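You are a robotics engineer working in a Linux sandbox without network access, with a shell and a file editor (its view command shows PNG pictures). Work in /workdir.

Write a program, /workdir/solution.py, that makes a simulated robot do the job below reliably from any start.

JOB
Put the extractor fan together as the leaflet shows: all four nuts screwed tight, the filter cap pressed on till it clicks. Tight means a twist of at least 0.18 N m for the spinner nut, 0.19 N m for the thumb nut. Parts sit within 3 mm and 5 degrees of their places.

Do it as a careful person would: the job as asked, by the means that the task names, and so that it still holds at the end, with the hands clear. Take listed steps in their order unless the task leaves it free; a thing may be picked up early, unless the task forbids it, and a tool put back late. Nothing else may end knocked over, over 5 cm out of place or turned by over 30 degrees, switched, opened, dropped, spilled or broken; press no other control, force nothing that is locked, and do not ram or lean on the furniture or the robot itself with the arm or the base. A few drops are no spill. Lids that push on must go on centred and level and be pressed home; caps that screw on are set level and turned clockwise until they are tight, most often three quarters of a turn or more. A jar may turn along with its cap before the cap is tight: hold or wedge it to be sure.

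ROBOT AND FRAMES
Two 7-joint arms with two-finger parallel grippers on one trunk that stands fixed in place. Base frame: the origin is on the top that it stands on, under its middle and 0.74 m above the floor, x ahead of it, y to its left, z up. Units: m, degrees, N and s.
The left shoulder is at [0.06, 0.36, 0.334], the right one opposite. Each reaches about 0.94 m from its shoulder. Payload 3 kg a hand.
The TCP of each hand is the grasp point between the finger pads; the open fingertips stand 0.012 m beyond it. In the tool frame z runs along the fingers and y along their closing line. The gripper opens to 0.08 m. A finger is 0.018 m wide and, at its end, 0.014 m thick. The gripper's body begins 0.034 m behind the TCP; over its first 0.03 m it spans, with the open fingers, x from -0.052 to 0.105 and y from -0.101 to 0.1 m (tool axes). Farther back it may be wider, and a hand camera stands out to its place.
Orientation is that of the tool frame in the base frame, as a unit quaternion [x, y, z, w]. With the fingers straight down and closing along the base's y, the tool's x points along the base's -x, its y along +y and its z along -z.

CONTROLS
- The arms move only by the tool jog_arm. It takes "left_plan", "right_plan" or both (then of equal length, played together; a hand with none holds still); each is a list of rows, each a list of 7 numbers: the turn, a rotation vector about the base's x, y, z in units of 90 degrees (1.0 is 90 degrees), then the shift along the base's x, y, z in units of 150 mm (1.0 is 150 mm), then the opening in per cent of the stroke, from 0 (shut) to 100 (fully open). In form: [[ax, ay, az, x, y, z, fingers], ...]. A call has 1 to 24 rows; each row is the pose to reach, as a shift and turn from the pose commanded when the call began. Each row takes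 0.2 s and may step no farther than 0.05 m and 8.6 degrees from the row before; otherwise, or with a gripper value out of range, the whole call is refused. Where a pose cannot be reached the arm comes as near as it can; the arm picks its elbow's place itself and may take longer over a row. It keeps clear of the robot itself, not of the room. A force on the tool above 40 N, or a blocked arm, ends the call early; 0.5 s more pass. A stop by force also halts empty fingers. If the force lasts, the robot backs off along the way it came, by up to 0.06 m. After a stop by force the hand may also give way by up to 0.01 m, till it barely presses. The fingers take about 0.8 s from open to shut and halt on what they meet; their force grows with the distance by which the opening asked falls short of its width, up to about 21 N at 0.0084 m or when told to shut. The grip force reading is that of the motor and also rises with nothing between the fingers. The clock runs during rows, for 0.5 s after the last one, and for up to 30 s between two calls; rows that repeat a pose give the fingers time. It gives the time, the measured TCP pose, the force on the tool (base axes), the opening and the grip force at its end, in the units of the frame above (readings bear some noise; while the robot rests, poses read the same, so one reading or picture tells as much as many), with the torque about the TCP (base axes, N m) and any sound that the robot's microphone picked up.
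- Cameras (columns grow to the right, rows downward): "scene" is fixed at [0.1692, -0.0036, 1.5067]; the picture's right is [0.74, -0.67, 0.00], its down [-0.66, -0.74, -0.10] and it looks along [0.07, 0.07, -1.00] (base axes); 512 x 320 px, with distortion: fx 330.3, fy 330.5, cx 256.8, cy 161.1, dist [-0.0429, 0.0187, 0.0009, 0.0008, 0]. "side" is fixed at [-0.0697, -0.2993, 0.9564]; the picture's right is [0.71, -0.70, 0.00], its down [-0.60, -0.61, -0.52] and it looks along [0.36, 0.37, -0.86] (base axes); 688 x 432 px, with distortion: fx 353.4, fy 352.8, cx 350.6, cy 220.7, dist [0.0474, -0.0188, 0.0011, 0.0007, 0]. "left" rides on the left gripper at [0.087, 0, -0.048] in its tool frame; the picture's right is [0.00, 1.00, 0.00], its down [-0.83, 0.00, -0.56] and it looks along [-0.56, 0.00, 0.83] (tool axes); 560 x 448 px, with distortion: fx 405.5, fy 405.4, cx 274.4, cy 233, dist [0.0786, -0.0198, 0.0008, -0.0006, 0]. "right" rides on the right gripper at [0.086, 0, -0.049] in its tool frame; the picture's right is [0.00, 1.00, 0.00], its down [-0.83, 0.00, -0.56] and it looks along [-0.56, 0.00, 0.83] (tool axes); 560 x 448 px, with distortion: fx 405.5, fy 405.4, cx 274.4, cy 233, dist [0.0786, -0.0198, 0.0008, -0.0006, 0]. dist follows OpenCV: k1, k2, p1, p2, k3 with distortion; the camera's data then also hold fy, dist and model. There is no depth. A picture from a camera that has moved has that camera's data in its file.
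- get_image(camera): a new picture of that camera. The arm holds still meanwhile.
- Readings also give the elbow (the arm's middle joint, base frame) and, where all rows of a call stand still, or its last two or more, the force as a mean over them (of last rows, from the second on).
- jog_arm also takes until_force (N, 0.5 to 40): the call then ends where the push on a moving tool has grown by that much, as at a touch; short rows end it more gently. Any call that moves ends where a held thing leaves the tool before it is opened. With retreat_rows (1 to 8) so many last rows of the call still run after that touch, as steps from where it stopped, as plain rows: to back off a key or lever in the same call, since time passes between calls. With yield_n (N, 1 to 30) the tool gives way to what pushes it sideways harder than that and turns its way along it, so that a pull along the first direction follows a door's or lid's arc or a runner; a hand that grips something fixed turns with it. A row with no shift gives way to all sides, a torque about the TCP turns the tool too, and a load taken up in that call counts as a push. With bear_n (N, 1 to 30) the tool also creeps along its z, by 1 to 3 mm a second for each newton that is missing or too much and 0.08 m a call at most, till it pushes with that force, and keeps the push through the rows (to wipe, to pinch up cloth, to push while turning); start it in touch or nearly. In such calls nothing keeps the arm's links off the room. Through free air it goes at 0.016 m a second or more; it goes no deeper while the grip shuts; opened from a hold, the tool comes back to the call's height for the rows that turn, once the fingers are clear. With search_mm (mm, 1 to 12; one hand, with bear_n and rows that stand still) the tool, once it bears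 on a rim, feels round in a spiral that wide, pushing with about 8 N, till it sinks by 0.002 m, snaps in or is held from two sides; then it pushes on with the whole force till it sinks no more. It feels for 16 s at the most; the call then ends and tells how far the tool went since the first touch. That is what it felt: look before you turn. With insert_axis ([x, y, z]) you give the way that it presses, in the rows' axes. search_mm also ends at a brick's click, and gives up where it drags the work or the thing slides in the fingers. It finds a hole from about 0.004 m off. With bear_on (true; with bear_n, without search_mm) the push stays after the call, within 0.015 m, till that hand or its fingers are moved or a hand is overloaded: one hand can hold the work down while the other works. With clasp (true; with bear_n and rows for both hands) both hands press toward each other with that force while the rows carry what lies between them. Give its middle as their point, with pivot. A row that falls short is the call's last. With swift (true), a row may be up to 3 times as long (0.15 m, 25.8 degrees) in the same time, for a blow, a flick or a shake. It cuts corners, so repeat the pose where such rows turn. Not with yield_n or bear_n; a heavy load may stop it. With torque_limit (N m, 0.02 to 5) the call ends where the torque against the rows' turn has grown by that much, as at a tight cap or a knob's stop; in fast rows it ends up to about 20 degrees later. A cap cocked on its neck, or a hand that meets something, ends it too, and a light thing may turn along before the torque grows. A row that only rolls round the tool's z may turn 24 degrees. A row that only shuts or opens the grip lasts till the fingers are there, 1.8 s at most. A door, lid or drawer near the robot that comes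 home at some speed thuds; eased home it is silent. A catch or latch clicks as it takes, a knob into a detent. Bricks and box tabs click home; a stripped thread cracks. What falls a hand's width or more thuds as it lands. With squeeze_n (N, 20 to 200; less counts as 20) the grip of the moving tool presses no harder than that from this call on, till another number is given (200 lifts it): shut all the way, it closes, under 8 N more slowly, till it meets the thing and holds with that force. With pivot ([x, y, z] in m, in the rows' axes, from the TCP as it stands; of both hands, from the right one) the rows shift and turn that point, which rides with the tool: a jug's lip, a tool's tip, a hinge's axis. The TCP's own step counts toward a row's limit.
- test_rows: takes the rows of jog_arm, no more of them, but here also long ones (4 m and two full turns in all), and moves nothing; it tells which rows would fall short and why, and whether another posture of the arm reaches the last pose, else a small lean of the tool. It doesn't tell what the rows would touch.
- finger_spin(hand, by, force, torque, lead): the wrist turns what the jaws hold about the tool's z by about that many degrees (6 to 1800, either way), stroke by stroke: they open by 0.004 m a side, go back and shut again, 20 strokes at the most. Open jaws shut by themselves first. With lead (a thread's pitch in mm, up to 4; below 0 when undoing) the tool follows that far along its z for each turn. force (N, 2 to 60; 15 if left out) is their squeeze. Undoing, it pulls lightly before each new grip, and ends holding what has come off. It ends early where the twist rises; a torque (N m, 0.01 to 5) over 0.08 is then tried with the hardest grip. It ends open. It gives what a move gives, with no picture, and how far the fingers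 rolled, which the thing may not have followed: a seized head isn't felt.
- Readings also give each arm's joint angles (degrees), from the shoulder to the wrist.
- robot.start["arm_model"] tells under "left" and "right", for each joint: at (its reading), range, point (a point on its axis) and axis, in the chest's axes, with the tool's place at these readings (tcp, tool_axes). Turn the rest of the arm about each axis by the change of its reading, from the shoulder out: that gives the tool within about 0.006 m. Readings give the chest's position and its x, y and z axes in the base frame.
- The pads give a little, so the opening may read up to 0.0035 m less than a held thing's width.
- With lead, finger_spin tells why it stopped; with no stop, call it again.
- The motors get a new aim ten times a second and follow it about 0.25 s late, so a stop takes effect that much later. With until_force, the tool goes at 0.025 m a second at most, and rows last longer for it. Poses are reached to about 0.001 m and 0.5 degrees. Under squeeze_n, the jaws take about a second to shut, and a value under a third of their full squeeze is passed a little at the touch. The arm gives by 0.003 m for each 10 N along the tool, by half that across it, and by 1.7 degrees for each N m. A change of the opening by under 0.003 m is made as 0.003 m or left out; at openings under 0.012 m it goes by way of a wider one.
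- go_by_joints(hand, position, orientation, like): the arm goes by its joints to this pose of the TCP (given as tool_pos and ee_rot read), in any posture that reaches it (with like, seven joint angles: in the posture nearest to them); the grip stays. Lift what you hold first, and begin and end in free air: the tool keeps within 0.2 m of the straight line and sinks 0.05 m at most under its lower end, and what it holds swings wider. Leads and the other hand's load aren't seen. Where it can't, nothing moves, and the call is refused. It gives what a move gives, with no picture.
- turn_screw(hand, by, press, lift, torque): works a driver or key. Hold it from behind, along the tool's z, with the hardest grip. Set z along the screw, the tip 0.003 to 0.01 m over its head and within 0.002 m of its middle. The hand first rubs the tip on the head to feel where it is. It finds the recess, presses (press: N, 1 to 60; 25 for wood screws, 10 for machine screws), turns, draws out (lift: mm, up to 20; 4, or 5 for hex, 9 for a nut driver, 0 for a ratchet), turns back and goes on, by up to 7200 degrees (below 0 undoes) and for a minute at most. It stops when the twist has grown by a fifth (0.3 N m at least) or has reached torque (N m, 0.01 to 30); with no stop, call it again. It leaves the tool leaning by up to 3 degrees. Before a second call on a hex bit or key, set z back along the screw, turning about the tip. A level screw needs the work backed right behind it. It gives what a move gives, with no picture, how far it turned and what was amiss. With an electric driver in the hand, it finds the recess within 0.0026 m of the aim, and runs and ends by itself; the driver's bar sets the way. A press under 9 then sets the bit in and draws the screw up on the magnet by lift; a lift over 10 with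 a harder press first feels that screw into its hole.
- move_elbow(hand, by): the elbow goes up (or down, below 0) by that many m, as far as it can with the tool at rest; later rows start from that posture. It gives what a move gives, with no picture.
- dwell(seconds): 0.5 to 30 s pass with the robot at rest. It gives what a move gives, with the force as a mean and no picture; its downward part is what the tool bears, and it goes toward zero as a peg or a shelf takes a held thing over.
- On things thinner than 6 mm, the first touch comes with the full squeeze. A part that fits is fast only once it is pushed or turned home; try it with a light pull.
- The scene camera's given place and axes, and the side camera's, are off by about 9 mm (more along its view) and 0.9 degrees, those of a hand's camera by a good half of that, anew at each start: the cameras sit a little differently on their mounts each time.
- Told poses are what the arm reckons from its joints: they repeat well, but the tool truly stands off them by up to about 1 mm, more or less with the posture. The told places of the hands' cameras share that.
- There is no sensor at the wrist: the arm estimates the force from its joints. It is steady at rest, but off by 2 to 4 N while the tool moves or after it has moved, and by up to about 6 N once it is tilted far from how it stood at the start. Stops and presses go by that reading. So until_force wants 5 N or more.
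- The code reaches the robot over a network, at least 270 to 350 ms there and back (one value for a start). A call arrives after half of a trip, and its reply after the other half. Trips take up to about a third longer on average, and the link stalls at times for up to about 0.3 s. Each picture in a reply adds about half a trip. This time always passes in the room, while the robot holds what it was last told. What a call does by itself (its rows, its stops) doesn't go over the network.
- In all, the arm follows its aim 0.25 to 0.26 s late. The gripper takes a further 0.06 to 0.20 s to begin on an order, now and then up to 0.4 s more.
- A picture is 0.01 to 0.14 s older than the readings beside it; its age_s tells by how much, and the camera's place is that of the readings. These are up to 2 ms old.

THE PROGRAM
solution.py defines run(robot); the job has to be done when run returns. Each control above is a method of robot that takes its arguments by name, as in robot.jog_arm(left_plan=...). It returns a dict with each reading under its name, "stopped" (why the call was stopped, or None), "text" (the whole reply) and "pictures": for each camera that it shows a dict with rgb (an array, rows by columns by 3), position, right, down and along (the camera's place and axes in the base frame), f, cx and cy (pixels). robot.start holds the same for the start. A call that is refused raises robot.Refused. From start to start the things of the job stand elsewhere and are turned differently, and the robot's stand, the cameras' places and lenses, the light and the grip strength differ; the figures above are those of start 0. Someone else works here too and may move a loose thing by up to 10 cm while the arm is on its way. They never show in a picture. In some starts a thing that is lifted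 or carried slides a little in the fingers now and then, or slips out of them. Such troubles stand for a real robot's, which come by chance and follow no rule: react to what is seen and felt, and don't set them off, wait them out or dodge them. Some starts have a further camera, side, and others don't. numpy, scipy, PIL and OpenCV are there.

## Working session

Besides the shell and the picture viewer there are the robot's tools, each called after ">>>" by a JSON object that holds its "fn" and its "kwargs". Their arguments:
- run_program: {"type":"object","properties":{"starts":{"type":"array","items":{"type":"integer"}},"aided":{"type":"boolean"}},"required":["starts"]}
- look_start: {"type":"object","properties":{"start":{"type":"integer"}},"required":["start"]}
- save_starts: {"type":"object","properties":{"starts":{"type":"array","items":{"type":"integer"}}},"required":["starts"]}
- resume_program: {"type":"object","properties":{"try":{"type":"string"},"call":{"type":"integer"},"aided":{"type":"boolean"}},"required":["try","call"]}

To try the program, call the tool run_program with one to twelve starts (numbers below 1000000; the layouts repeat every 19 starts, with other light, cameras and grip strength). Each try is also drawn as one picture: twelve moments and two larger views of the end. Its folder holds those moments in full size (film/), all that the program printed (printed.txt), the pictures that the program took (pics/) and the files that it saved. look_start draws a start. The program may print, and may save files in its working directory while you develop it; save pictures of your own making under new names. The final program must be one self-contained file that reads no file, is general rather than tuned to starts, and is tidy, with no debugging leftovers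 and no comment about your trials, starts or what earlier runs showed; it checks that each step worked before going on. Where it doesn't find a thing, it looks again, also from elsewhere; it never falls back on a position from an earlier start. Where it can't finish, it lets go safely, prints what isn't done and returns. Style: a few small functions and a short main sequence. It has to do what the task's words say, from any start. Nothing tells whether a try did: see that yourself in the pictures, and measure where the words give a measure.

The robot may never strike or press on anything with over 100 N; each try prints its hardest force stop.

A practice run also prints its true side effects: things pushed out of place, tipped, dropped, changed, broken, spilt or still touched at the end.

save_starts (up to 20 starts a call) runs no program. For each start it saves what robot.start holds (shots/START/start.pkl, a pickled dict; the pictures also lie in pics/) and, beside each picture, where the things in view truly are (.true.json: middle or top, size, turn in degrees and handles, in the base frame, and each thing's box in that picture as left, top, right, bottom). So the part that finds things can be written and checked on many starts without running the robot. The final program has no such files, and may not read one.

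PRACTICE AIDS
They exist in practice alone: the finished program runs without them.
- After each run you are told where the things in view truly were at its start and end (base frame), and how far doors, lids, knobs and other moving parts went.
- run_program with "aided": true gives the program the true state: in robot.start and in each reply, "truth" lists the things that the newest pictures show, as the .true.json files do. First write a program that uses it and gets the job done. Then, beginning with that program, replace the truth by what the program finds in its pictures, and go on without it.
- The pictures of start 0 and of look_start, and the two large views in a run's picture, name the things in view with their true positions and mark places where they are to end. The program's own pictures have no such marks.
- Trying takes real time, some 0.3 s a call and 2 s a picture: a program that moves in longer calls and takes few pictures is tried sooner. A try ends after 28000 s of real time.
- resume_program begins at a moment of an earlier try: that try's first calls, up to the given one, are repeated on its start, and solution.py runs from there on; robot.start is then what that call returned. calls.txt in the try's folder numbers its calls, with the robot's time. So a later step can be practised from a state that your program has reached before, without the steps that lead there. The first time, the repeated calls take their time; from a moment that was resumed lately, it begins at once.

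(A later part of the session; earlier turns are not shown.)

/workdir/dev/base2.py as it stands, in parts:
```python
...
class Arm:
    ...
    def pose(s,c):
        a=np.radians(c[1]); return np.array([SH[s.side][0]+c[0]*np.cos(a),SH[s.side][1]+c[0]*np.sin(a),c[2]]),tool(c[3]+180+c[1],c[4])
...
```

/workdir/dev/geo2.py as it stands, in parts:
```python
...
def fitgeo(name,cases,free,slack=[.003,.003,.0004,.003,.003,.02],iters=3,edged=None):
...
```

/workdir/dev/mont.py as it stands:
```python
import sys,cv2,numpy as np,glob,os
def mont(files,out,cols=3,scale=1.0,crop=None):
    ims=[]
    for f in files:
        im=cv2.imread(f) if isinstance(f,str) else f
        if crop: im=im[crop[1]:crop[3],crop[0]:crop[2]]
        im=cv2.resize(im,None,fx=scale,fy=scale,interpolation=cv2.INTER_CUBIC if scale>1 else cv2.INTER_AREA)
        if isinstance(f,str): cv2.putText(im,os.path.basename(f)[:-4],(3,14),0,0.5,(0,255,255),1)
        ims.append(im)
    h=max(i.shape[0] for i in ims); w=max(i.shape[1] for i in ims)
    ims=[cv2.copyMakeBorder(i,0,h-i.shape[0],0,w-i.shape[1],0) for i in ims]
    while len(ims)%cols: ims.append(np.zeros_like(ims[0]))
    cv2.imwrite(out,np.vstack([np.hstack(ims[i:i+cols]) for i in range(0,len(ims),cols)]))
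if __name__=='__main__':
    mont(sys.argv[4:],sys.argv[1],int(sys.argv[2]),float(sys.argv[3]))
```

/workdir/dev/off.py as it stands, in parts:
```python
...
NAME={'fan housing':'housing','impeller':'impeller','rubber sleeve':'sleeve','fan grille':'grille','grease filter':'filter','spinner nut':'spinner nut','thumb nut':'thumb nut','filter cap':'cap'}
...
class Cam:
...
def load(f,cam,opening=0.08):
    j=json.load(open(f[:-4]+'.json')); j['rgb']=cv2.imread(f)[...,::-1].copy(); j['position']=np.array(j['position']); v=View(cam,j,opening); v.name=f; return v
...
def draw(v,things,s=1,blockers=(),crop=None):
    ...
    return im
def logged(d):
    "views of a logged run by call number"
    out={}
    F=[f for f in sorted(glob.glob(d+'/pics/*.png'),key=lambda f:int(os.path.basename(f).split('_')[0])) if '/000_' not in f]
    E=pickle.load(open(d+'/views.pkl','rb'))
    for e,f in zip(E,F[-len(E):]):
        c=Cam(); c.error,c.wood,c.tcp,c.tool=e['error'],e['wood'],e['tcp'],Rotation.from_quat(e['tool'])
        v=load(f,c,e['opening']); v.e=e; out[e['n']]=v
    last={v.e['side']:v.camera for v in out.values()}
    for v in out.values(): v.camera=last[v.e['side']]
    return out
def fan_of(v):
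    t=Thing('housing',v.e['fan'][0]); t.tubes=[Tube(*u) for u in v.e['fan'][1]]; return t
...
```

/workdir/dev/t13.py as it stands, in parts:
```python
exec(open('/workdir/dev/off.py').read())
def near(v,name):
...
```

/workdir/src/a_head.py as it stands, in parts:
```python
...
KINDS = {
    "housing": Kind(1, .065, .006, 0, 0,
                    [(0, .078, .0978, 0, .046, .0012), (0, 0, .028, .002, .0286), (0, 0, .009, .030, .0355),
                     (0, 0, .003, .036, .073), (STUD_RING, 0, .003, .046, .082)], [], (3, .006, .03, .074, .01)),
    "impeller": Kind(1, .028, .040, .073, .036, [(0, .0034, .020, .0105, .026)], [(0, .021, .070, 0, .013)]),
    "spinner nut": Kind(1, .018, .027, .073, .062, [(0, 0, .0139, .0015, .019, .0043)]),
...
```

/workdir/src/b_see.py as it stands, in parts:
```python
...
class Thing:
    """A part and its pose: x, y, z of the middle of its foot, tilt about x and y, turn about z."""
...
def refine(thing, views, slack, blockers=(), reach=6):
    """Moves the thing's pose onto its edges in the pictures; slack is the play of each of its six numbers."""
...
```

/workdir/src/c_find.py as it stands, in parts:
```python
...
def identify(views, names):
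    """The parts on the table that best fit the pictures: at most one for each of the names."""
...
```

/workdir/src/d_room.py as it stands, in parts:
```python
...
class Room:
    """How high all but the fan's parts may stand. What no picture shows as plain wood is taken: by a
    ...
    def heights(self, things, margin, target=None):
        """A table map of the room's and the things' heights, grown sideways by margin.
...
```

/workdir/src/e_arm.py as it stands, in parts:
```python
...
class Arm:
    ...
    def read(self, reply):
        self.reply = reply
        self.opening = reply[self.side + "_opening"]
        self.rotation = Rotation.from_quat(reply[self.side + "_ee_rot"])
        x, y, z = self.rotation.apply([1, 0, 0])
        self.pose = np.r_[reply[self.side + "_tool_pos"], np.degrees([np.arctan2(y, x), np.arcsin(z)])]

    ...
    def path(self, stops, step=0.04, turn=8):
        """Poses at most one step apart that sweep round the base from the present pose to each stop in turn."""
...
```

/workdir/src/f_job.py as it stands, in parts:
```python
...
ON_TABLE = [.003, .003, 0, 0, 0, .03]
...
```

View /workdir/tmp/a.png

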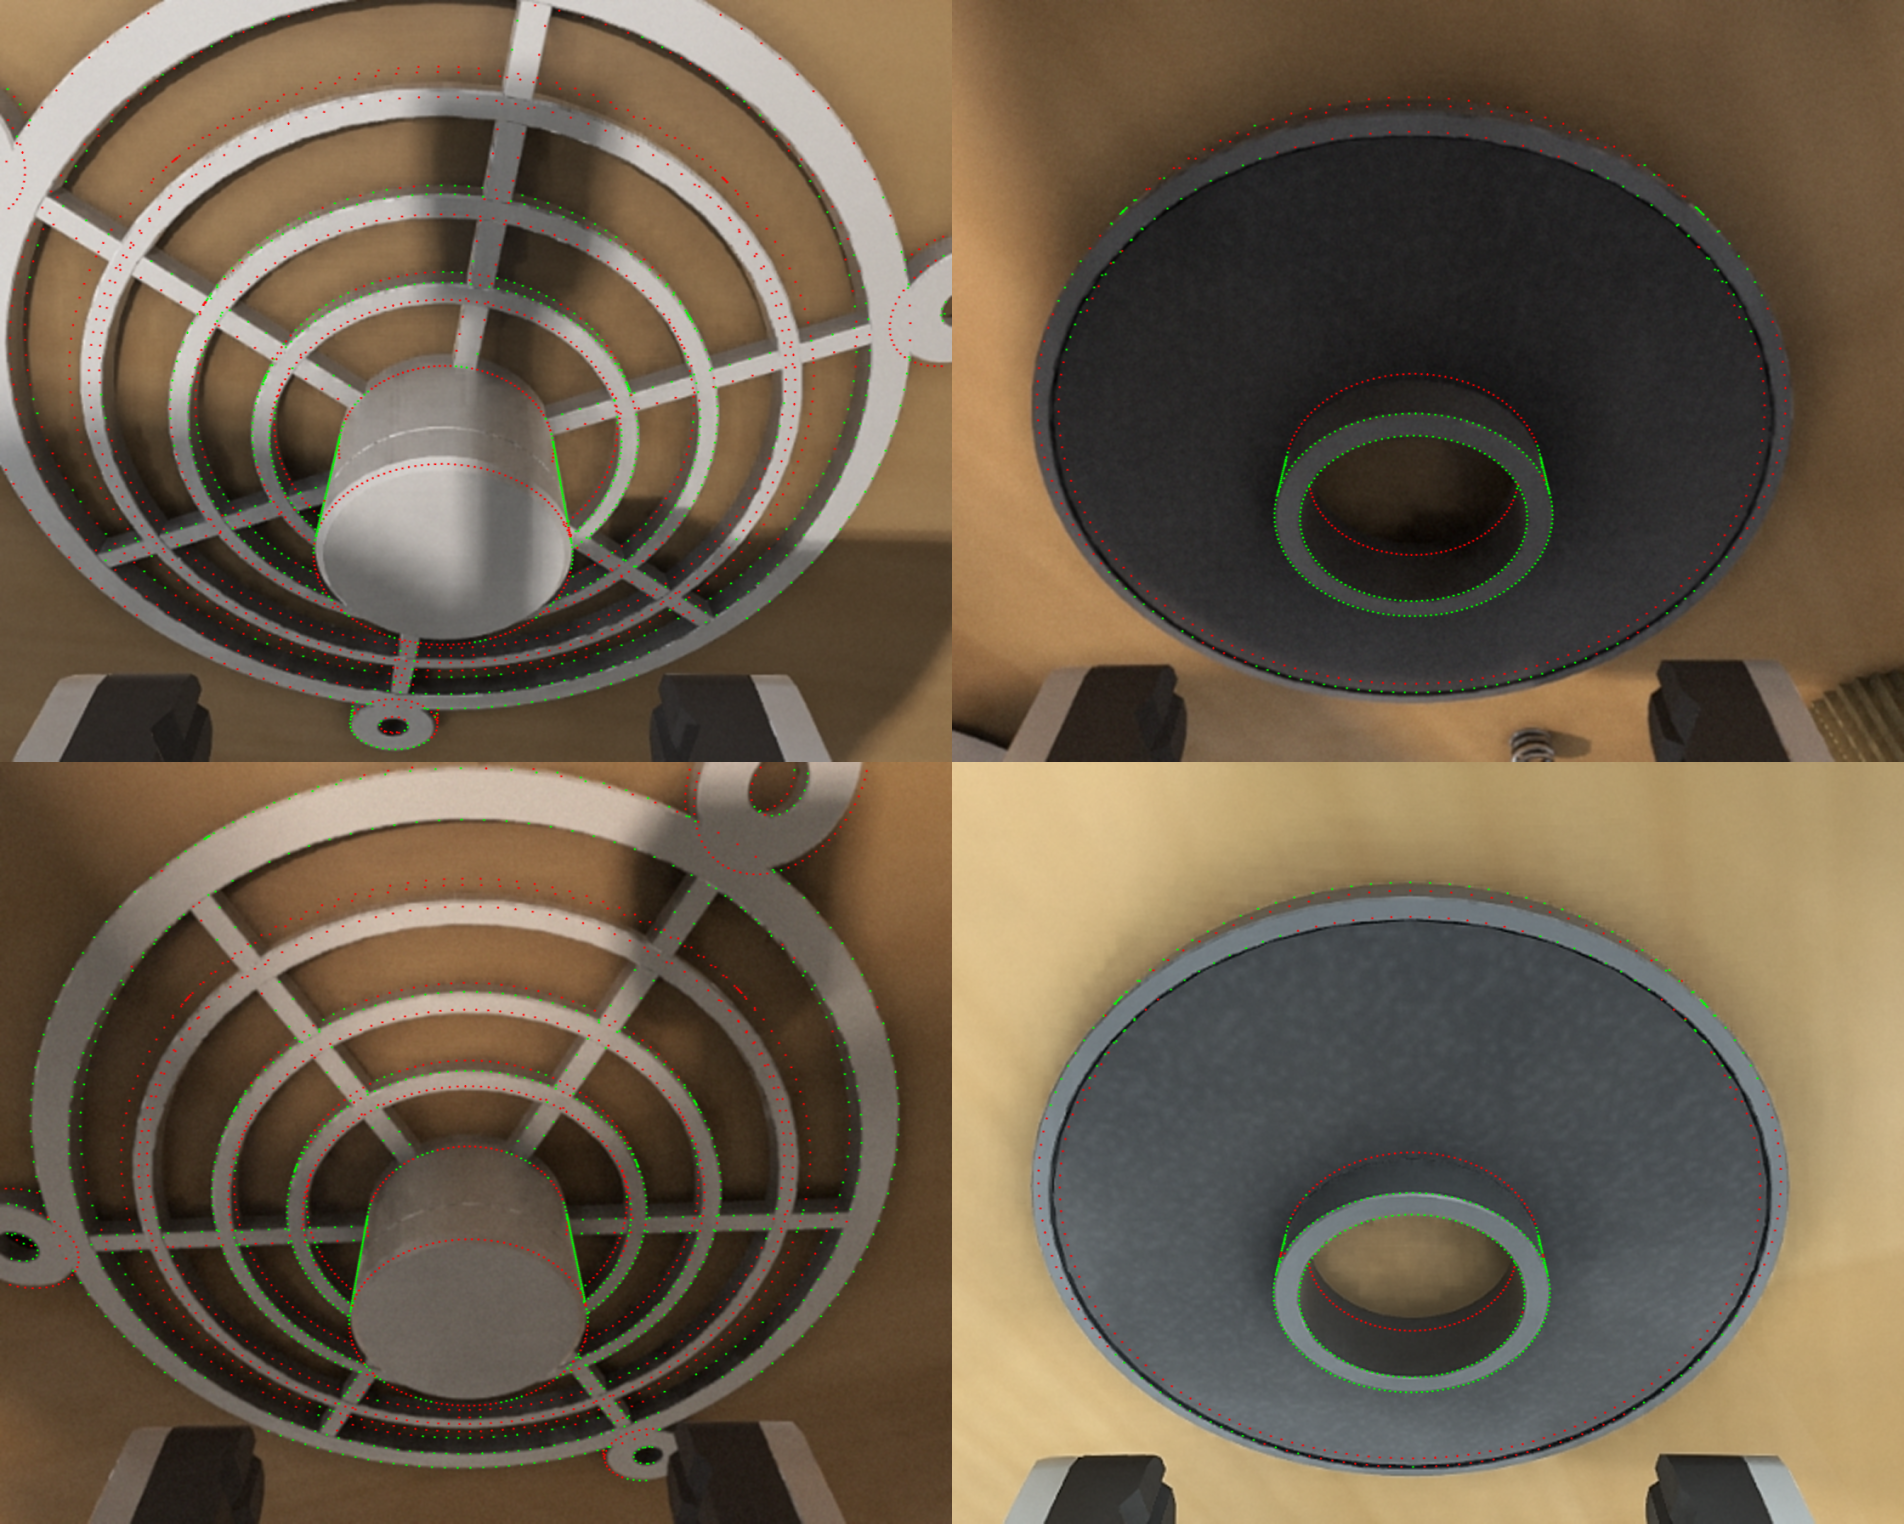

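```bash
cd /workdir; cat > dev/t14.py <<'EOF'
exec(open('/workdir/dev/geo2.py').read())
def near(v,name):
    P=[p for n,p in v.e['loose'] if n==name]; return min(P,key=lambda p:np.linalg.norm(p[:2]-v.tcp[:2]))
R={s:logged(f'runs/019_start{s}') for s in (43,44,45,47,48)}
def cases(name,L): return [([R[s][a],R[s][b]],near(R[s][b],name),(),None) for s,a,b in L]
S=[.003,.003,0,0,0,.02]
if sys.argv[1]=='g':
  fitgeo('grille',cases('grille',[(43,266,268),(45,257,259),(48,258,260)]),[(0,1),(0,2),(0,4),(1,2),(1,4),(1,5),(2,1),(2,2),(2,4),(3,1),(3,2),(3,4),(4,1),(4,2),(4,4),(5,1),(5,2),(5,4),(-1,1),(-1,4)],slack=S,iters=2,
   edged=[(0,.074,.080,0,.0045,0),(0,0,.020,.004,.030,.0015),(.088,.0036,.011,0,.0045,0),(0,.0605,.0635,0,.004,0),(0,.0465,.0495,0,.004,0),(0,.0325,.0355,0,.004,0)])
else:
  fitgeo('filter',cases('filter',[(43,473,475),(44,469,471),(45,476,478),(47,55,57)]),[(0,1),(0,2),(0,3),(0,4),(1,1),(1,2),(1,3),(1,4)],slack=S,iters=3,
   edged=[(0,.066,.069,0,.006,0),(0,.0205,.025,.006,.017,0)])
  fitgeo('cap',cases('cap',[(45,499,501)]),[(0,2),(0,3),(0,4),(0,5)],slack=S,iters=4,edged=[(0,0,.025,0,.017,.001)])
EOF
(time python dev/t14.py g) 2>&1 | grep -v "^$" & python dev/t14.py f; wait
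```

```text
bash: line 114:  4395 Killed                     python dev/t14.py g
real	0m48.272s
user	0m7.212s
sys	0m6.111sbash:  4394 Killed                     python dev/t14.py f
```

```bash
cd /workdir; free -m | head -2; python - <<'EOF'
s=open('dev/off.py').read()
a=s.index('def logged'); b=s.index('def fan_of')
s=s[:a]+'''class logged:
    "views of a logged run by call number, loaded on demand"
    def __init__(s,d):
        F=[f for f in sorted(glob.glob(d+'/pics/*.png'),key=lambda f:int(os.path.basename(f).split('_')[0])) if '/000_' not in f]
        E=pickle.load(open(d+'/views.pkl','rb')); s.E={e['n']:(e,f) for e,f in zip(E,F[-len(E):])}; s.cams={}
        for e in E:
            c=Cam(); c.error,c.wood,c.tcp,c.tool=e['error'],e['wood'],e['tcp'],Rotation.from_quat(e['tool']); s.cams[e['side']]=c
    def keys(s): return list(s.E)
    def __getitem__(s,n):
        e,f=s.E[n]; v=load(f,s.cams[e['side']],e['opening']); v.e=e; return v
'''+s[b:]
open('dev/off.py','w').write(s)
EOF
(time python dev/t14.py g) 2>&1 | grep -v "^$" & python dev/t14.py f; wait
```

```text
               total        used        free      shared  buff/cache   available
Mem:            3984         251        3834          13          44        3732
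filter 0.671 [[0.0, 0.066, 0.069, -0.0007, 0.0072, 0.0], [0.0, 0.0206, 0.025, 0.0072, 0.017, 0.0], [0, 0, 0, 0, 0]] mean z 0.0
filter 0.705 [[0.0, 0.0661, 0.0691, -0.0006, 0.0076, 0.0], [0.0, 0.0206, 0.025, 0.0072, 0.017, 0.0], [0, 0, 0, 0, 0]] mean z 0.0
filter 0.714 [[0.0, 0.0661, 0.069, -0.0007, 0.0078, 0.0], [0.0, 0.0207, 0.025, 0.0072, 0.017, 0.0], [0, 0, 0, 0, 0]] mean z 0.0
cap 0.386 [[0.0, 0.0, 0.0249, 0.0012, 0.0165, 0.0006], [0, 0, 0, 0, 0]] mean z -0.0
cap 0.443 [[0.0, 0.0, 0.0247, 0.0016, 0.0161, 0.0003], [0, 0, 0, 0, 0]] mean z -0.0
cap 0.532 [[0.0, 0.0, 0.0245, 0.002, 0.0157, 0.0001], [0, 0, 0, 0, 0]] mean z -0.0
cap 0.619 [[0.0, 0.0, 0.0245, 0.0024, 0.0153, 0.0001], [0, 0, 0, 0, 0]] mean z 0.0
grille 0.65 [[0.0, 0.0742, 0.0802, 0.0, 0.0047, 0.0], [0.0, 0.0, 0.0202, 0.004, 0.03, 0.0015], [0.088, 0.0036, 0.0105, 0.0, 0.0041, 0.0], [0.0, 0.0603, 0.0638, 0.0, 0.0043, 0.0], [0.0, 0.0462, 0.0497, 0.0, 0.0043, 0.0], [0.0, 0.0321, 0.0356, 0.0, 0.0043, 0.0], [6.0, 0.0021, 0.023, 0.072, 0.0041]] mean z 0.0
grille 0.668 [[0.0, 0.0742, 0.0802, 0.0, 0.0046, 0.0], [0.0, 0.0, 0.0202, 0.004, 0.03, 0.0014], [0.088, 0.0036, 0.0106, 0.0, 0.0041, 0.0], [0.0, 0.0602, 0.0637, 0.0, 0.0044, 0.0], [0.0, 0.0462, 0.0496, 0.0, 0.0043, 0.0], [0.0, 0.0321, 0.0356, 0.0, 0.0044, 0.0], [6.0, 0.0021, 0.023, 0.072, 0.004]] mean z -0.0
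real	0m18.751s
user	0m17.005s
sys	0m0.202s
```

```bash
cd /workdir; cat > dev/t15.py <<'EOF'
exec(open('/workdir/dev/geo2.py').read())
def near(v,name):
    P=[p for n,p in v.e['loose'] if n==name]; return min(P,key=lambda p:np.linalg.norm(p[:2]-v.tcp[:2]))
V=logged('runs/019_start45'); vs=[V[499],V[501]]; ims=[]
for g in ([(0,0,.0245,.002,.0153,0)],[(0,0,.0245,.001,.017,.0005)]):
    KINDS['cap']=KINDS['cap']._replace(edged=g)
    t=Thing('cap',near(vs[1],'cap')*[1,1,0,0,0,0]); print(refine(t,vs,ON_TABLE),t.pose)
    ims+=[draw(vs[0],[t],6,crop=130),draw(vs[1],[t],4,crop=195)]
mont(ims,'tmp/a.png',2,0.8)
EOF
python dev/t15.py
```

```text
0.5933797454969068 [ 0.5244  0.4444  0.     -0.     -0.     -0.    ]
0.38157729207217966 [ 0.5238  0.4448 -0.     -0.     -0.      0.    ]
```

View /workdir/tmp/a.png

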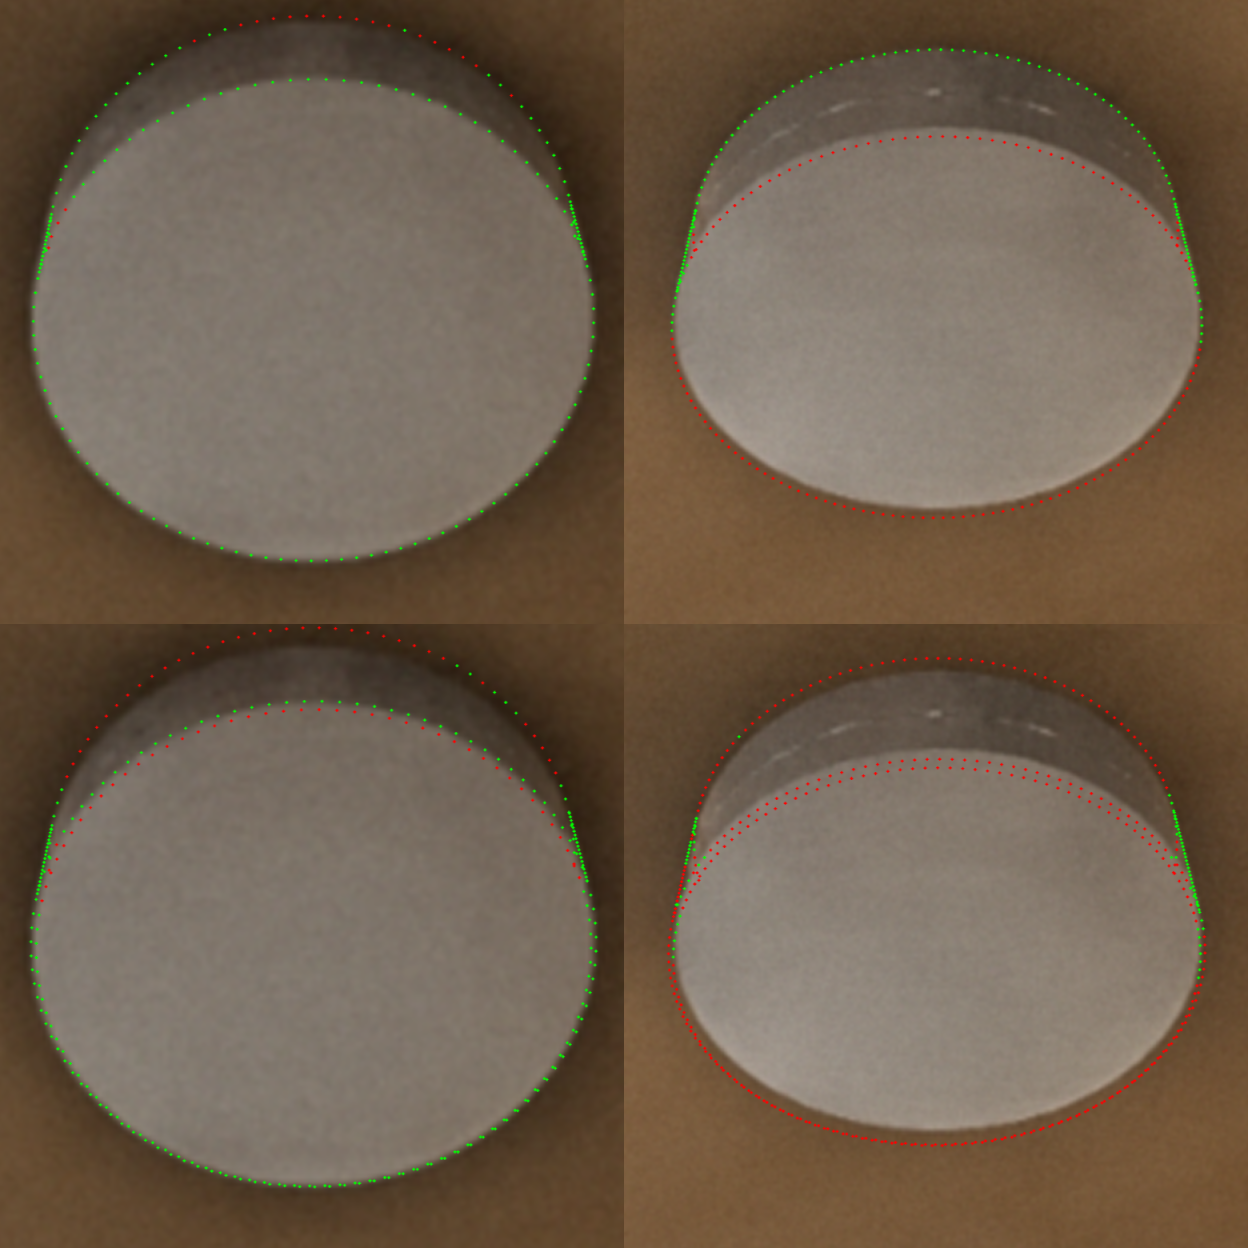

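```bash
cd /workdir; cat > dev/t15.py <<'EOF'
exec(open('/workdir/dev/geo2.py').read())
def near(v,name):
    P=[p for n,p in v.e['loose'] if n==name]; return min(P,key=lambda p:np.linalg.norm(p[:2]-v.tcp[:2]))
V=logged('runs/019_start45'); vs=[V[499],V[501]]; ims=[]
for top in (.013,.0135,.014,.0145,.015):
  for bot in (0,.001,.002,.003):
    r=[]
    for rad in (.0243,.0246,.0249):
        KINDS['cap']=KINDS['cap']._replace(edged=[(0,0,rad,bot,top,0)])
        t=Thing('cap',near(vs[1],'cap')*[1,1,0,0,0,0]); r.append(round(refine(t,vs,ON_TABLE),2))
    print(top,bot,r,t.pose[:2])
EOF
python dev/t15.py
```

```text
0.013 0 [np.float64(0.38), np.float64(0.58), np.float64(0.8)] [0.5254 0.4436]
0.013 0.001 [np.float64(0.44), np.float64(0.63), np.float64(0.89)] [0.5254 0.4437]
0.013 0.002 [np.float64(0.38), np.float64(0.54), np.float64(0.81)] [0.5253 0.4437]
0.013 0.003 [np.float64(0.31), np.float64(0.48), np.float64(0.75)] [0.5253 0.4437]
0.0135 0 [np.float64(0.4), np.float64(0.63), np.float64(0.66)] [0.5252 0.4438]
0.0135 0.001 [np.float64(0.46), np.float64(0.75), np.float64(0.78)] [0.5252 0.4438]
0.0135 0.002 [np.float64(0.46), np.float64(0.71), np.float64(0.78)] [0.5251 0.4439]
0.0135 0.003 [np.float64(0.38), np.float64(0.64), np.float64(0.72)] [0.525  0.4439]
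0.014 0 [np.float64(0.42), np.float64(0.64), np.float64(0.54)] [0.5249 0.444 ]
0.014 0.001 [np.float64(0.51), np.float64(0.7), np.float64(0.62)] [0.5251 0.4438]
0.014 0.002 [np.float64(0.55), np.float64(0.78), np.float64(0.68)] [0.5249 0.444 ]
0.014 0.003 [np.float64(0.48), np.float64(0.73), np.float64(0.64)] [0.5248 0.444 ]
0.0145 0 [np.float64(0.53), np.float64(0.57), np.float64(0.45)] [0.5247 0.4441]
0.0145 0.001 [np.float64(0.54), np.float64(0.57), np.float64(0.52)] [0.5252 0.4438]
0.0145 0.002 [np.float64(0.63), np.float64(0.67), np.float64(0.58)] [0.5248 0.444 ]
0.0145 0.003 [np.float64(0.62), np.float64(0.68), np.float64(0.56)] [0.5246 0.4442]
0.015 0 [np.float64(0.58), np.float64(0.48), np.float64(0.38)] [0.5245 0.4443]
0.015 0.001 [np.float64(0.58), np.float64(0.52), np.float64(0.47)] [0.5252 0.4438]
0.015 0.002 [np.float64(0.59), np.float64(0.62), np.float64(0.5)] [0.5248 0.4441]
0.015 0.003 [np.float64(0.7), np.float64(0.59), np.float64(0.49)] [0.5245 0.4443]
```

```bash
cd /workdir; sed -i 's/for top in (.*):/for top in (.012,.0125,.013):/; s/for bot in (.*):/for bot in (0.0005,.001,.0015):/; s/for rad in (.*):/for rad in (.0249,.0251,.0253):/' dev/t15.py; python dev/t15.py | sed 's/np.float64//g'; ls runs/019_start45/ runs/019_start45/film | head -30
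```

```text
0.012 0.0005 [(0.66), (0.84), (0.81)] [0.526  0.4431]
0.012 0.001 [(0.59), (0.78), (0.76)] [0.526  0.4431]
0.012 0.0015 [(0.56), (0.75), (0.72)] [0.526  0.4431]
0.0125 0.0005 [(0.85), (0.9), (0.71)] [0.5259 0.4432]
0.0125 0.001 [(0.79), (0.87), (0.69)] [0.5258 0.4432]
0.0125 0.0015 [(0.73), (0.82), (0.65)] [0.5257 0.4433]
0.013 0.0005 [(0.87), (0.75), (0.57)] [0.5258 0.4432]
0.013 0.001 [(0.89), (0.78), (0.59)] [0.5257 0.4433]
0.013 0.0015 [(0.86), (0.76), (0.56)] [0.5256 0.4433]
runs/019_start45/:
calls.txt
film
film.png
log.txt
pics
printed.txt
solution.py
views.pkl

runs/019_start45/film:
00_0s.png
01_42s.png
02_74s.png
03_114s.png
04_197s.png
05_275s.png
06_420s.png
07_596s.png
08_858s.png
09_1006s.png
10_1186s.png
11_1329s.png
```

```bash
cd /workdir; grep -h " fing " runs/019_start4*/log.txt | sed 's/.*\] \[/[/' | sed 's/[0-9.]\+/N/g' | sort | uniq -c; grep -h "search_mm" runs/019_start4*/log.txt | sed 's/.*\] \[/[/' | sed 's/[0-9.]\+/N/g' | sort | uniq -c; grep -E "search_mm|until_force|MISHAP|PLAN" runs/019_start42/log.txt | awk '$1>=500' | sed 's/q \[[^]]*\]//; s/stopped in row//' | cut -c1-250
```

```text
     19 ['fingers rolled: N', 'strokes: N', 'stopped: the twist at the wrist rose to the torque asked for']
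     32 ['fingers rolled: N', 'strokes: N']
      4 ['head pan, tilt: [N, N]', 'fingers rolled: N', 'strokes: N', 'stopped: the twist at the wrist rose to the torque asked for']
      5 ['head pan, tilt: [N, N]', 'fingers rolled: N', 'strokes: N']
      1 ['the left tool went since the first touch: [-N, -N, N]', 'stopped in row N (left hand): it sank and bears again, or is held from two sides']
      1 ['the left tool went since the first touch: [-N, N, -N]', 'head pan, tilt: [N, N]', 'stopped in row N (left hand): it sank and bears again, or is held from two sides']
     10 ['the left tool went since the first touch: [-N, N, -N]', 'stopped in row N (left hand): it sank and bears again, or is held from two sides']
      1 ['the left tool went since the first touch: [-N, N, N]', 'stopped in row N (left hand): it sank and bears again, or is held from two sides']
      4 ['the left tool went since the first touch: [N, N, -N]', 'stopped in row N (left hand): it sank and bears again, or is held from two sides']
      1 ['the left tool went since the first touch: [N, N, N]', 'stopped in row N (left hand): it sank and bears again, or is held from two sides']
      3 ['the right tool went since the first touch: [-N, -N, -N]', 'head pan, tilt: [N, N]', 'stopped in row N (right hand): it sank and bears again, or is held from two sides']
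      5 ['the right tool went since the first touch: [-N, -N, -N]', 'stopped in row N (right hand): it sank and bears again, or is held from two sides']
      1 ['the right tool went since the first touch: [-N, -N, -N]']
      4 ['the right tool went since the first touch: [-N, N, -N]']
      1 ['the right tool went since the first touch: [-N, N, N]', 'stopped in row N (right hand): it sank and bears again, or is held from two sides']
      1 ['the right tool went since the first touch: [-N, N, N]']
      3 ['the right tool went since the first touch: [N, -N, -N]']
 506 1191.7    r jog_ {'until_force': 8} [0.2868 0.1237 0.1029] w 0.0245 F [-0.8, -1.5, 1.2]  [' 3 (right hand): the force on the tool changed by as much as was asked']
 507 1209.0    r jog_ {'bear_n': 7, 'search_mm': 4} [0.2857 0.1245 0.1027] w 0.0245 F [-0.1, -5.2, 9.3]  ['the right tool went since the first touch: [-0.001, 0.0006, -0.0001]']
 508 1210.3    r jog_ {'until_force': 8} [0.2858 0.124  0.1026] w 0.0245 F [0.3, -2.2, 3.9]  [' 2 (right hand): the force on the tool changed by as much as was asked']
 509 1227.6    r jog_ {'bear_n': 7, 'search_mm': 4} [0.2859 0.1249 0.1025] w 0.0245 F [2.9, 0.8, 5.7]  ['the right tool went since the first touch: [0.0002, -0.0006, -0.0001]']
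 510 1228.8    r jog_ {'until_force': 8} [0.2852 0.1244 0.1027] w 0.0245 F [0.5, -2.5, 0.9]  [' 2 (right hand): the force on the tool changed by as much as was asked']
 511 1246.1    r jog_ {'bear_n': 7, 'search_mm': 4} [0.2826 0.126  0.1024] w 0.0245 F [-0.6, -2.5, 8.7]  ['the right tool went since the first touch: [-0.0015, 0.0006, -0.0001]']
 511 1246.1 MISHAP the thumb nut does not go on
 513 1247.5 PLAN thumb nut right [  0.557  73.32    0.016 -73.32    0.   ]
 515 1255.0    r jog_ {'until_force': 8} [0.2199 0.1739 0.0152] w 0.0245 F [0.4, -3.0, 2.4]  
 536 1290.3 PLAN thumb nut right [ 0.534 64.826  0.087 45.174  0.   ]
 543 1314.5 PLAN thumb nut right [  0.558  73.574   0.016 -73.574   0.   ]
 544 1314.5 PLAN thumb nut right [  0.558  73.574   0.016 -73.574   0.   ]
 550 1327.0    r jog_ {'until_force': 8} [0.2184 0.1747 0.0158] w 0.0425 F [0.1, 0.2, 0.0]  
 555 1332.5 PLAN thumb nut right [ 0.535 64.865  0.087 45.135  0.   ]
 556 1335.6 MISHAP the thumb nut slipped out of the fingers
 576 1367.8 PLAN thumb nut right [ 0.534 64.815  0.087 45.185  0.   ]
 583 1392.6 PLAN thumb nut right [  0.553  71.813   0.016 -81.813   0.   ]
 584 1392.6 PLAN thumb nut right [  0.553  71.813   0.016 -81.813   0.   ]
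 590 1405.0    r jog_ {'until_force': 8} [0.2332 0.1652 0.016 ] w 0.043 F [0.6, -0.6, 0.1]  
 596 1411.2 PLAN thumb nut right [ 0.535 64.874  0.087 45.126  0.   ]
 605 1425.2    r jog_ {'until_force': 8} [0.2881 0.1245 0.1025] w 0.0245 F [-1.8, -0.7, 0.0]  [' 2 (right hand): the force on the tool changed by as much as was asked']
 606 1442.4    r jog_ {'bear_n': 7, 'search_mm': 4} [0.2881 0.1239 0.1024] w 0.0245 F [-0.2, -1.4, 5.9]  ['the right tool went since the first touch: [0.0, -0.0008, -0.0001]']
 607 1443.7    r jog_ {'until_force': 8} [0.2872 0.1233 0.1025] w 0.0245 F [1.0, -1.2, 0.0]  [' 2 (right hand): the force on the tool changed by as much as was asked']
 608 1461.1    r jog_ {'bear_n': 7, 'search_mm': 4} [0.2863 0.1249 0.1022] w 0.0245 F [0.2, -2.3, 5.6]  ['the right tool went since the first touch: [-0.0005, 0.0012, -0.0001]']
 609 1462.4    r jog_ {'until_force': 8} [0.2864 0.1245 0.1022] w 0.0245 F [1.0, -3.3, 0.3]  [' 2 (right hand): the force on the tool changed by as much as was asked']
 610 1479.6    r jog_ {'bear_n': 7, 'search_mm': 4} [0.2854 0.1255 0.1023] w 0.0245 F [-1.3, -3.9, 7.3]  ['the right tool went since the first touch: [-0.001, 0.0007, 0.0]']
 610 1479.6 MISHAP the thumb nut does not go on
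 612 1480.9 PLAN thumb nut right [  0.546  73.622   0.016 -73.622   0.   ]
 614 1488.4    r jog_ {'until_force': 8} [0.2135 0.1632 0.0153] w 0.0245 F [0.5, -1.9, 1.6]  
 635 1523.5 PLAN thumb nut right [ 0.534 64.82   0.087 45.18   0.   ]
 642 1547.9 PLAN thumb nut right [  0.546  73.708   0.016 -73.708   0.   ]
 643 1547.9 PLAN thumb nut right [  0.546  73.708   0.016 -73.708   0.   ]
 649 1559.8    r jog_ {'until_force': 8} [0.2136 0.1642 0.0165] w 0.0425 F [0.8, -0.1, 0.3]  
 655 1565.9 PLAN thumb nut right [ 0.535 64.862  0.087 45.138  0.   ]
 663 1578.8    r jog_ {'until_force': 8} [0.2876 0.1243 0.1035] w 0.0245 F [-0.6, -2.0, 1.8]  [' 2 (right hand): the force on the tool changed by as much as was asked']
 664 1596.3    r jog_ {'bear_n': 7, 'search_mm': 4} [0.2862 0.1245 0.1029] w 0.0245 F [3.1, -3.7, 6.8]  ['the right tool went since the first touch: [-0.0013, -0.0002, -0.0007]']
 665 1597.6    r jog_ {'until_force': 8} [0.2859 0.1248 0.1027] w 0.0245 F [2.3, -1.7, 1.0]  [' 2 (right hand): the force on the tool changed by as much as was asked']
 666 1615.1    r jog_ {'bear_n': 7, 'search_mm': 4} [0.2855 0.1276 0.1027] w 0.0245 F [-2.0, -3.5, 7.4]  ['the right tool went since the first touch: [-0.0001, 0.0016, -0.0001]']
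 667 1616.5    r jog_ {'until_force': 8} [0.2856 0.1271 0.1026] w 0.0245 F [0.9, -2.7, 2.4]  [' 3 (right hand): the force on the tool changed by as much as was asked']
 668 1633.7    r jog_ {'bear_n': 7, 'search_mm': 4} [0.286  0.1268 0.1025] w 0.0245 F [2.7, -2.9, 9.3]  ['the right tool went since the first touch: [0.0004, -0.001, -0.0001]']
 668 1633.7 MISHAP the thumb nut does not go on
 668 1633.7 MISHAP five attempts failed
```

```bash
cd /workdir; L(){ awk -v a=$2 -v b=$3 '$1>=a && $1<=b' runs/019_start$1/log.txt | sed 's/q \[[^]]*\]//' | cut -c1-${4:-200}; echo; }; L 42 304 310; L 42 552 557; grep HELD runs/019_start42/log.txt | cut -c1-90; python - <<'EOF'
exec(open('/workdir/dev/off.py').read())
V=logged('runs/019_start48')
for n in (73,75): print([t for t in V.E[n][0]['truth'] if t['name']=='impeller'])
V=logged('runs/019_start44')
for n in (54,56): print([(t['centre'],t['yaw']) for t in V.E[n][0]['truth'] if t['name']=='thumb nut'])
EOF
```

```text
 304  658.2    l jog_ {'until_force': 8} [0.2339 0.6537 0.0244] w 0.0578 F [0.3, -0.4, 1.8]  
 305  659.2   . l jog_  [0.2339 0.6537 0.0245] w 0.0578 F [0.3, -0.3, 2.1]  
 306  660.3   . l jog_  [0.2326 0.6541 0.0243] w 0.0578 F [-1.5, -0.7, 1.8]  
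 307  661.4   . l jog_  [0.2338 0.654  0.024 ] w 0.0578 F [-0.9, -0.3, 1.5]  
 308  663.1   . l jog_  [0.2338 0.654  0.0239] w 0.0393 F [-1.0, 0.1, 1.6]  
 309  664.7    l jog_  [0.2332 0.6543 0.0492] w 0.0 F [0.1, 0.6, 0.2]  ['stopped in row 3 (left hand): the held thing left the tool']
 309  664.7 MISHAP the grille slipped out of the fingers
 310  669.8   . l jog_  [0.3752 0.4863 0.4798] w 0.0 F [-1.1, 0.6, 0.2]  

 552 1329.1   . r jog_  [0.2181 0.1747 0.0157] w 0.0425 F [0.3, -0.4, -0.1]  
 553 1331.1   . r jog_  [0.2183 0.1748 0.0166] w 0.0245 F [-0.4, -0.2, -0.2]  
 554 1332.5   . r jog_  [0.2181 0.1749 0.0405] w 0.0245 F [-0.9, -1.8, -1.0]  
 555 1332.5 PLAN thumb nut right [ 0.535 64.865  0.087 45.135  0.   ]
 556 1335.6    r jog_  [0.2391 0.1607 0.1402] w 0.0 F [0.4, -0.2, -1.0]  ['heard: thud', 'stopped in row 10 (right hand): the held thing left the tool']
 556 1335.6 MISHAP the thumb nut slipped out of the fingers
 557 1341.3   . r jog_  [ 0.4464 -0.3177  0.4533] w 0.0 F [0.9, 1.8, -1.3]  

 115  249.7 HELD impeller  err [ 1.6 -0. ] dz 0.2 tilt 0
 117  251.6 HELD impeller  err [ 2.  -0.2] dz -0.0 tilt 0
 140  284.5 HELD spinner nut  err [0.6 0.7] dz -0.1 tilt 0
 142  287.1 HELD spinner nut  err [-0.1  0.6] dz -0.2 tilt 0
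 191  435.6 HELD sleeve  err [-0.4  1.1] dz -1.9 tilt 0
 193  437.4 HELD sleeve  err [-1.   1.3] dz -2.6 tilt 0
 233  496.8 HELD sleeve  err [0.2 1.5] dz -0.9 tilt 0
 235  498.7 HELD sleeve  err [-0.3  1.3] dz -0.3 tilt 0
 258  539.2 HELD sleeve  err [0.8 1.9] dz 0.2 tilt 0
 260  541.1 HELD sleeve  err [0.6 1.8] dz -1.5 tilt 0
 350  767.9 HELD grille  err [0.4 0.5] dz -3.0 tilt 1 yaw -0.3
 352  769.8 HELD grille  err [0.1 0.9] dz -2.4 tilt 1 yaw -0.7
 382  828.3 HELD thumb nut  err [-0.8  0.5] dz -0.1 tilt 0
 384  830.1 HELD thumb nut  err [0.  0.2] dz -0.2 tilt 0
 432  968.7 HELD thumb nut  err [-0.7  0.6] dz -0.3 tilt 1
 434  970.6 HELD thumb nut  err [-0.7  1.6] dz -0.6 tilt 0
 500 1184.2 HELD thumb nut  err [-0.1  1.1] dz -0.2 tilt 0
 502 1186.2 HELD thumb nut  err [-0.2  0.8] dz -0.6 tilt 0
 599 1418.2 HELD thumb nut  err [ 0.1 -0.5] dz -0.0 tilt 1
 601 1420.0 HELD thumb nut  err [-0.5 -0.4] dz 0.6 tilt 0
 658 1572.7 HELD thumb nut  err [ 0.4 -0.4] dz -1.2 tilt 1
 660 1574.5 HELD thumb nut  err [ 0.9 -0. ] dz -2.1 tilt 0
[{'name': 'impeller', 'centre': [0.218, 0.041, 0.013], 'size': [0.138, 0.142, 0.026], 'yaw': 79.0, 'tilt': 0, 'foot_top_z': [0.0, 0.026]}]
[{'name': 'impeller', 'centre': [0.149, 0.058, 0.013], 'size': [0.138, 0.142, 0.026], 'yaw': 80.0, 'tilt': 0, 'foot_top_z': [0.0, 0.026]}]
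[([0.373, 0.066, 0.008], -94.0), ([0.211, -0.026, 0.008], 166.0), ([0.292, 0.123, 0.008], 102.0)]
[([0.319, 0.011, 0.008], -110.0), ([0.211, -0.026, 0.008], 166.0), ([0.292, 0.123, 0.008], 102.0)]
```

```bash
cd /workdir; cat dev/lay.py | head -20; cat > dev/t16.py <<'EOF'
exec(open('/workdir/dev/off.py').read())
for s in range(19):
    try: T=_th(s)
    except Exception as e: print(s,'none'); continue
    P=[t for t in T if t['name'] in NAME]; O=[t for t in T if t['name'] not in NAME]
    out=[]
    for t in P:
        c=np.array(t['centre'][:2]); r=[np.linalg.norm(c-b) for b in ([.06,.36],[.06,-.36])]; R=t['size'][0]/2
        if min(r)<0.30 or np.linalg.norm(c)<0.2 or min(r)>0.6: out.append(f"{NAME[t['name']]} {c} r {r[0]:.2f} {r[1]:.2f} p {np.linalg.norm(c):.2f}")
    print(s,'; '.join(out))
EOF
python dev/t16.py
```

```text
import json,glob,cv2,numpy as np
def things(s):
    out={}
    for f in glob.glob(f'shots/{s}/pics/*.true.json'):
        for t in json.load(open(f))['things']:
            out[(t['name'],tuple(t['centre']))]=t
    return list(out.values())
if __name__=='__main__':
  ims=[]
  for s in [0]+list(range(2,19)):
    S=330; im=np.full((int(0.85*S),int(1.7*S),3),255,np.uint8)
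    P=lambda x,y:(int((0.9-y)*S),int((0.75-x)*S))
    for b in (0.36,-0.36): cv2.circle(im,P(0.06,b),int(0.08*S),(120,120,120),-1); cv2.circle(im,P(0.06,b),int(0.3*S),(200,200,200),1); cv2.circle(im,P(0.06,b),int(0.76*S),(200,200,200),1)
    cv2.circle(im,P(0,0),int(.05*S),(90,90,90),-1)
    for t in things(s):
        c={'fan housing':(0,0,0),'impeller':(255,0,0),'rubber sleeve':(0,0,0),'fan grille':(0,160,0),'grease filter':(100,100,100),'spinner nut':(200,0,200),'thumb nut':(0,0,255),'filter cap':(0,180,220)}.get(t['name'])
        if c: cv2.circle(im,P(*t['centre'][:2]),max(2,int(min(t['size'][:2])/2*S)),c,2)
        else:
            a=np.radians(t['yaw']); R=np.array([[np.cos(a),-np.sin(a)],[np.sin(a),np.cos(a)]])
            q=np.array([[1,1],[1,-1],[-1,-1],[-1,1]])*np.array(t['size'][:2])/2@R.T+t['centre'][:2]
0 housing [0.276 0.308] r 0.22 0.70 p 0.41; impeller [0.172 0.104] r 0.28 0.48 p 0.20; grille [0.184 0.523] r 0.20 0.89 p 0.55; filter [ 0.131 -0.15 ] r 0.51 0.22 p 0.20
1 
2 housing [0.27  0.273] r 0.23 0.67 p 0.38; impeller [0.135 0.026] r 0.34 0.39 p 0.14; grille [0.121 0.539] r 0.19 0.90 p 0.55; filter [ 0.292 -0.198] r 0.60 0.28 p 0.35; cap [0.319 0.432] r 0.27 0.83 p 0.54
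3 housing [0.267 0.223] r 0.25 0.62 p 0.35; impeller [ 0.172 -0.131] r 0.50 0.25 p 0.22; grille [0.271 0.485] r 0.25 0.87 p 0.56; thumb nut [0.15  0.043] r 0.33 0.41 p 0.16
4 housing [0.305 0.242] r 0.27 0.65 p 0.39; impeller [0.19 0.01] r 0.37 0.39 p 0.19; sleeve [0.257 0.442] r 0.21 0.83 p 0.51; filter [ 0.18  -0.195] r 0.57 0.20 p 0.27
5 housing [0.312 0.417] r 0.26 0.82 p 0.52; impeller [0.173 0.185] r 0.21 0.56 p 0.25; sleeve [0.284 0.174] r 0.29 0.58 p 0.33; filter [ 0.179 -0.042] r 0.42 0.34 p 0.18
6 housing [0.299 0.337] r 0.24 0.74 p 0.45; impeller [0.162 0.114] r 0.27 0.48 p 0.20
7 housing [0.203 0.17 ] r 0.24 0.55 p 0.26; impeller [ 0.179 -0.091] r 0.47 0.29 p 0.20; grille [0.242 0.465] r 0.21 0.84 p 0.52; filter [ 0.272 -0.319] r 0.71 0.22 p 0.42
8 impeller [0.147 0.095] r 0.28 0.46 p 0.18; grille [0.11  0.639] r 0.28 1.00 p 0.65; filter [ 0.188 -0.116] r 0.49 0.28 p 0.22; spinner nut [0.181 0.28 ] r 0.15 0.65 p 0.33
9 housing [0.288 0.33 ] r 0.23 0.73 p 0.44; impeller [0.175 0.108] r 0.28 0.48 p 0.21
10 housing [0.261 0.313] r 0.21 0.70 p 0.41; sleeve [0.244 0.15 ] r 0.28 0.54 p 0.29; filter [ 0.098 -0.159] r 0.52 0.20 p 0.19; thumb nut [ 0.275 -0.253] r 0.65 0.24 p 0.37
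11 housing [0.321 0.29 ] r 0.27 0.70 p 0.43; grille [0.265 0.555] r 0.28 0.94 p 0.62; spinner nut [0.101 0.079] r 0.28 0.44 p 0.13; thumb nut [ 0.586 -0.003] r 0.64 0.64 p 0.59
12 housing [0.293 0.339] r 0.23 0.74 p 0.45; impeller [0.123 0.117] r 0.25 0.48 p 0.17; sleeve [0.299 0.186] r 0.30 0.60 p 0.35; filter [ 0.181 -0.096] r 0.47 0.29 p 0.20
13 housing [0.262 0.315] r 0.21 0.70 p 0.41; impeller [0.173 0.05 ] r 0.33 0.43 p 0.18; grille [0.148 0.595] r 0.25 0.96 p 0.61; filter [ 0.149 -0.226] r 0.59 0.16 p 0.27
14 housing [0.258 0.191] r 0.26 0.59 p 0.32; grille [0.263 0.483] r 0.24 0.87 p 0.55; thumb nut [ 0.228 -0.235] r 0.62 0.21 p 0.33
15 housing [0.261 0.353] r 0.20 0.74 p 0.44; impeller [0.253 0.154] r 0.28 0.55 p 0.30; sleeve [0.298 0.535] r 0.30 0.93 p 0.61; grille [0.163 0.627] r 0.29 0.99 p 0.65
16 housing [0.265 0.311] r 0.21 0.70 p 0.41; impeller [0.175 0.061] r 0.32 0.44 p 0.19; grille [0.209 0.579] r 0.26 0.95 p 0.62; filter [ 0.238 -0.181] r 0.57 0.25 p 0.30
17 housing [0.266 0.453] r 0.23 0.84 p 0.53; thumb nut [0.206 0.226] r 0.20 0.60 p 0.31
18 housing [0.261 0.331] r 0.20 0.72 p 0.42; sleeve [0.222 0.147] r 0.27 0.53 p 0.27; filter [ 0.281 -0.206] r 0.61 0.27 p 0.35; thumb nut [0.132 0.135] r 0.24 0.50 p 0.19
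```

```bash
cd /workdir; cat > dev/t17.py <<'EOF'
exec(open('/workdir/dev/off.py').read())
V=logged('runs/019_start49'); K=[k for k in V.keys() if 230<k<250]; vs=[V[k] for k in K][:8]; print(K)
found=identify(vs,['housing','grille','thumb nut','thumb nut','thumb nut','sleeve','cap','filter'])
room=Room(vs,found); H=room.heights(found,0)
im=cv2.applyColorMap(np.uint8(np.clip(H/0.28,0,1)**.5*255),cv2.COLORMAP_JET)[::-1,::-1]
mont([cv2.resize(im,None,fx=1.2,fy=1.2),draw(vs[0],[]),draw(vs[3],[])],'tmp/a.png',3,0.7)
print([(t['name'],t['centre'],t['size']) for t in _th(49%19) if t['centre'][1]>0.55])
EOF
python dev/t17.py
```

```text
[234, 236, 238, 240, 242, 244, 246, 248]
[('rubber sleeve', [0.361, 0.706, 0.01], [0.018, 0.018, 0.02]), ('rubber sleeve', [0.426, 0.584, 0.01], [0.018, 0.018, 0.02]), ('rubber sleeve', [0.394, 0.751, 0.01], [0.018, 0.018, 0.02]), ('fan grille', [0.265, 0.555, 0.015], [0.173, 0.178, 0.03]), ('filter cap', [0.542, 0.689, 0.009], [0.05, 0.05, 0.017])]
```

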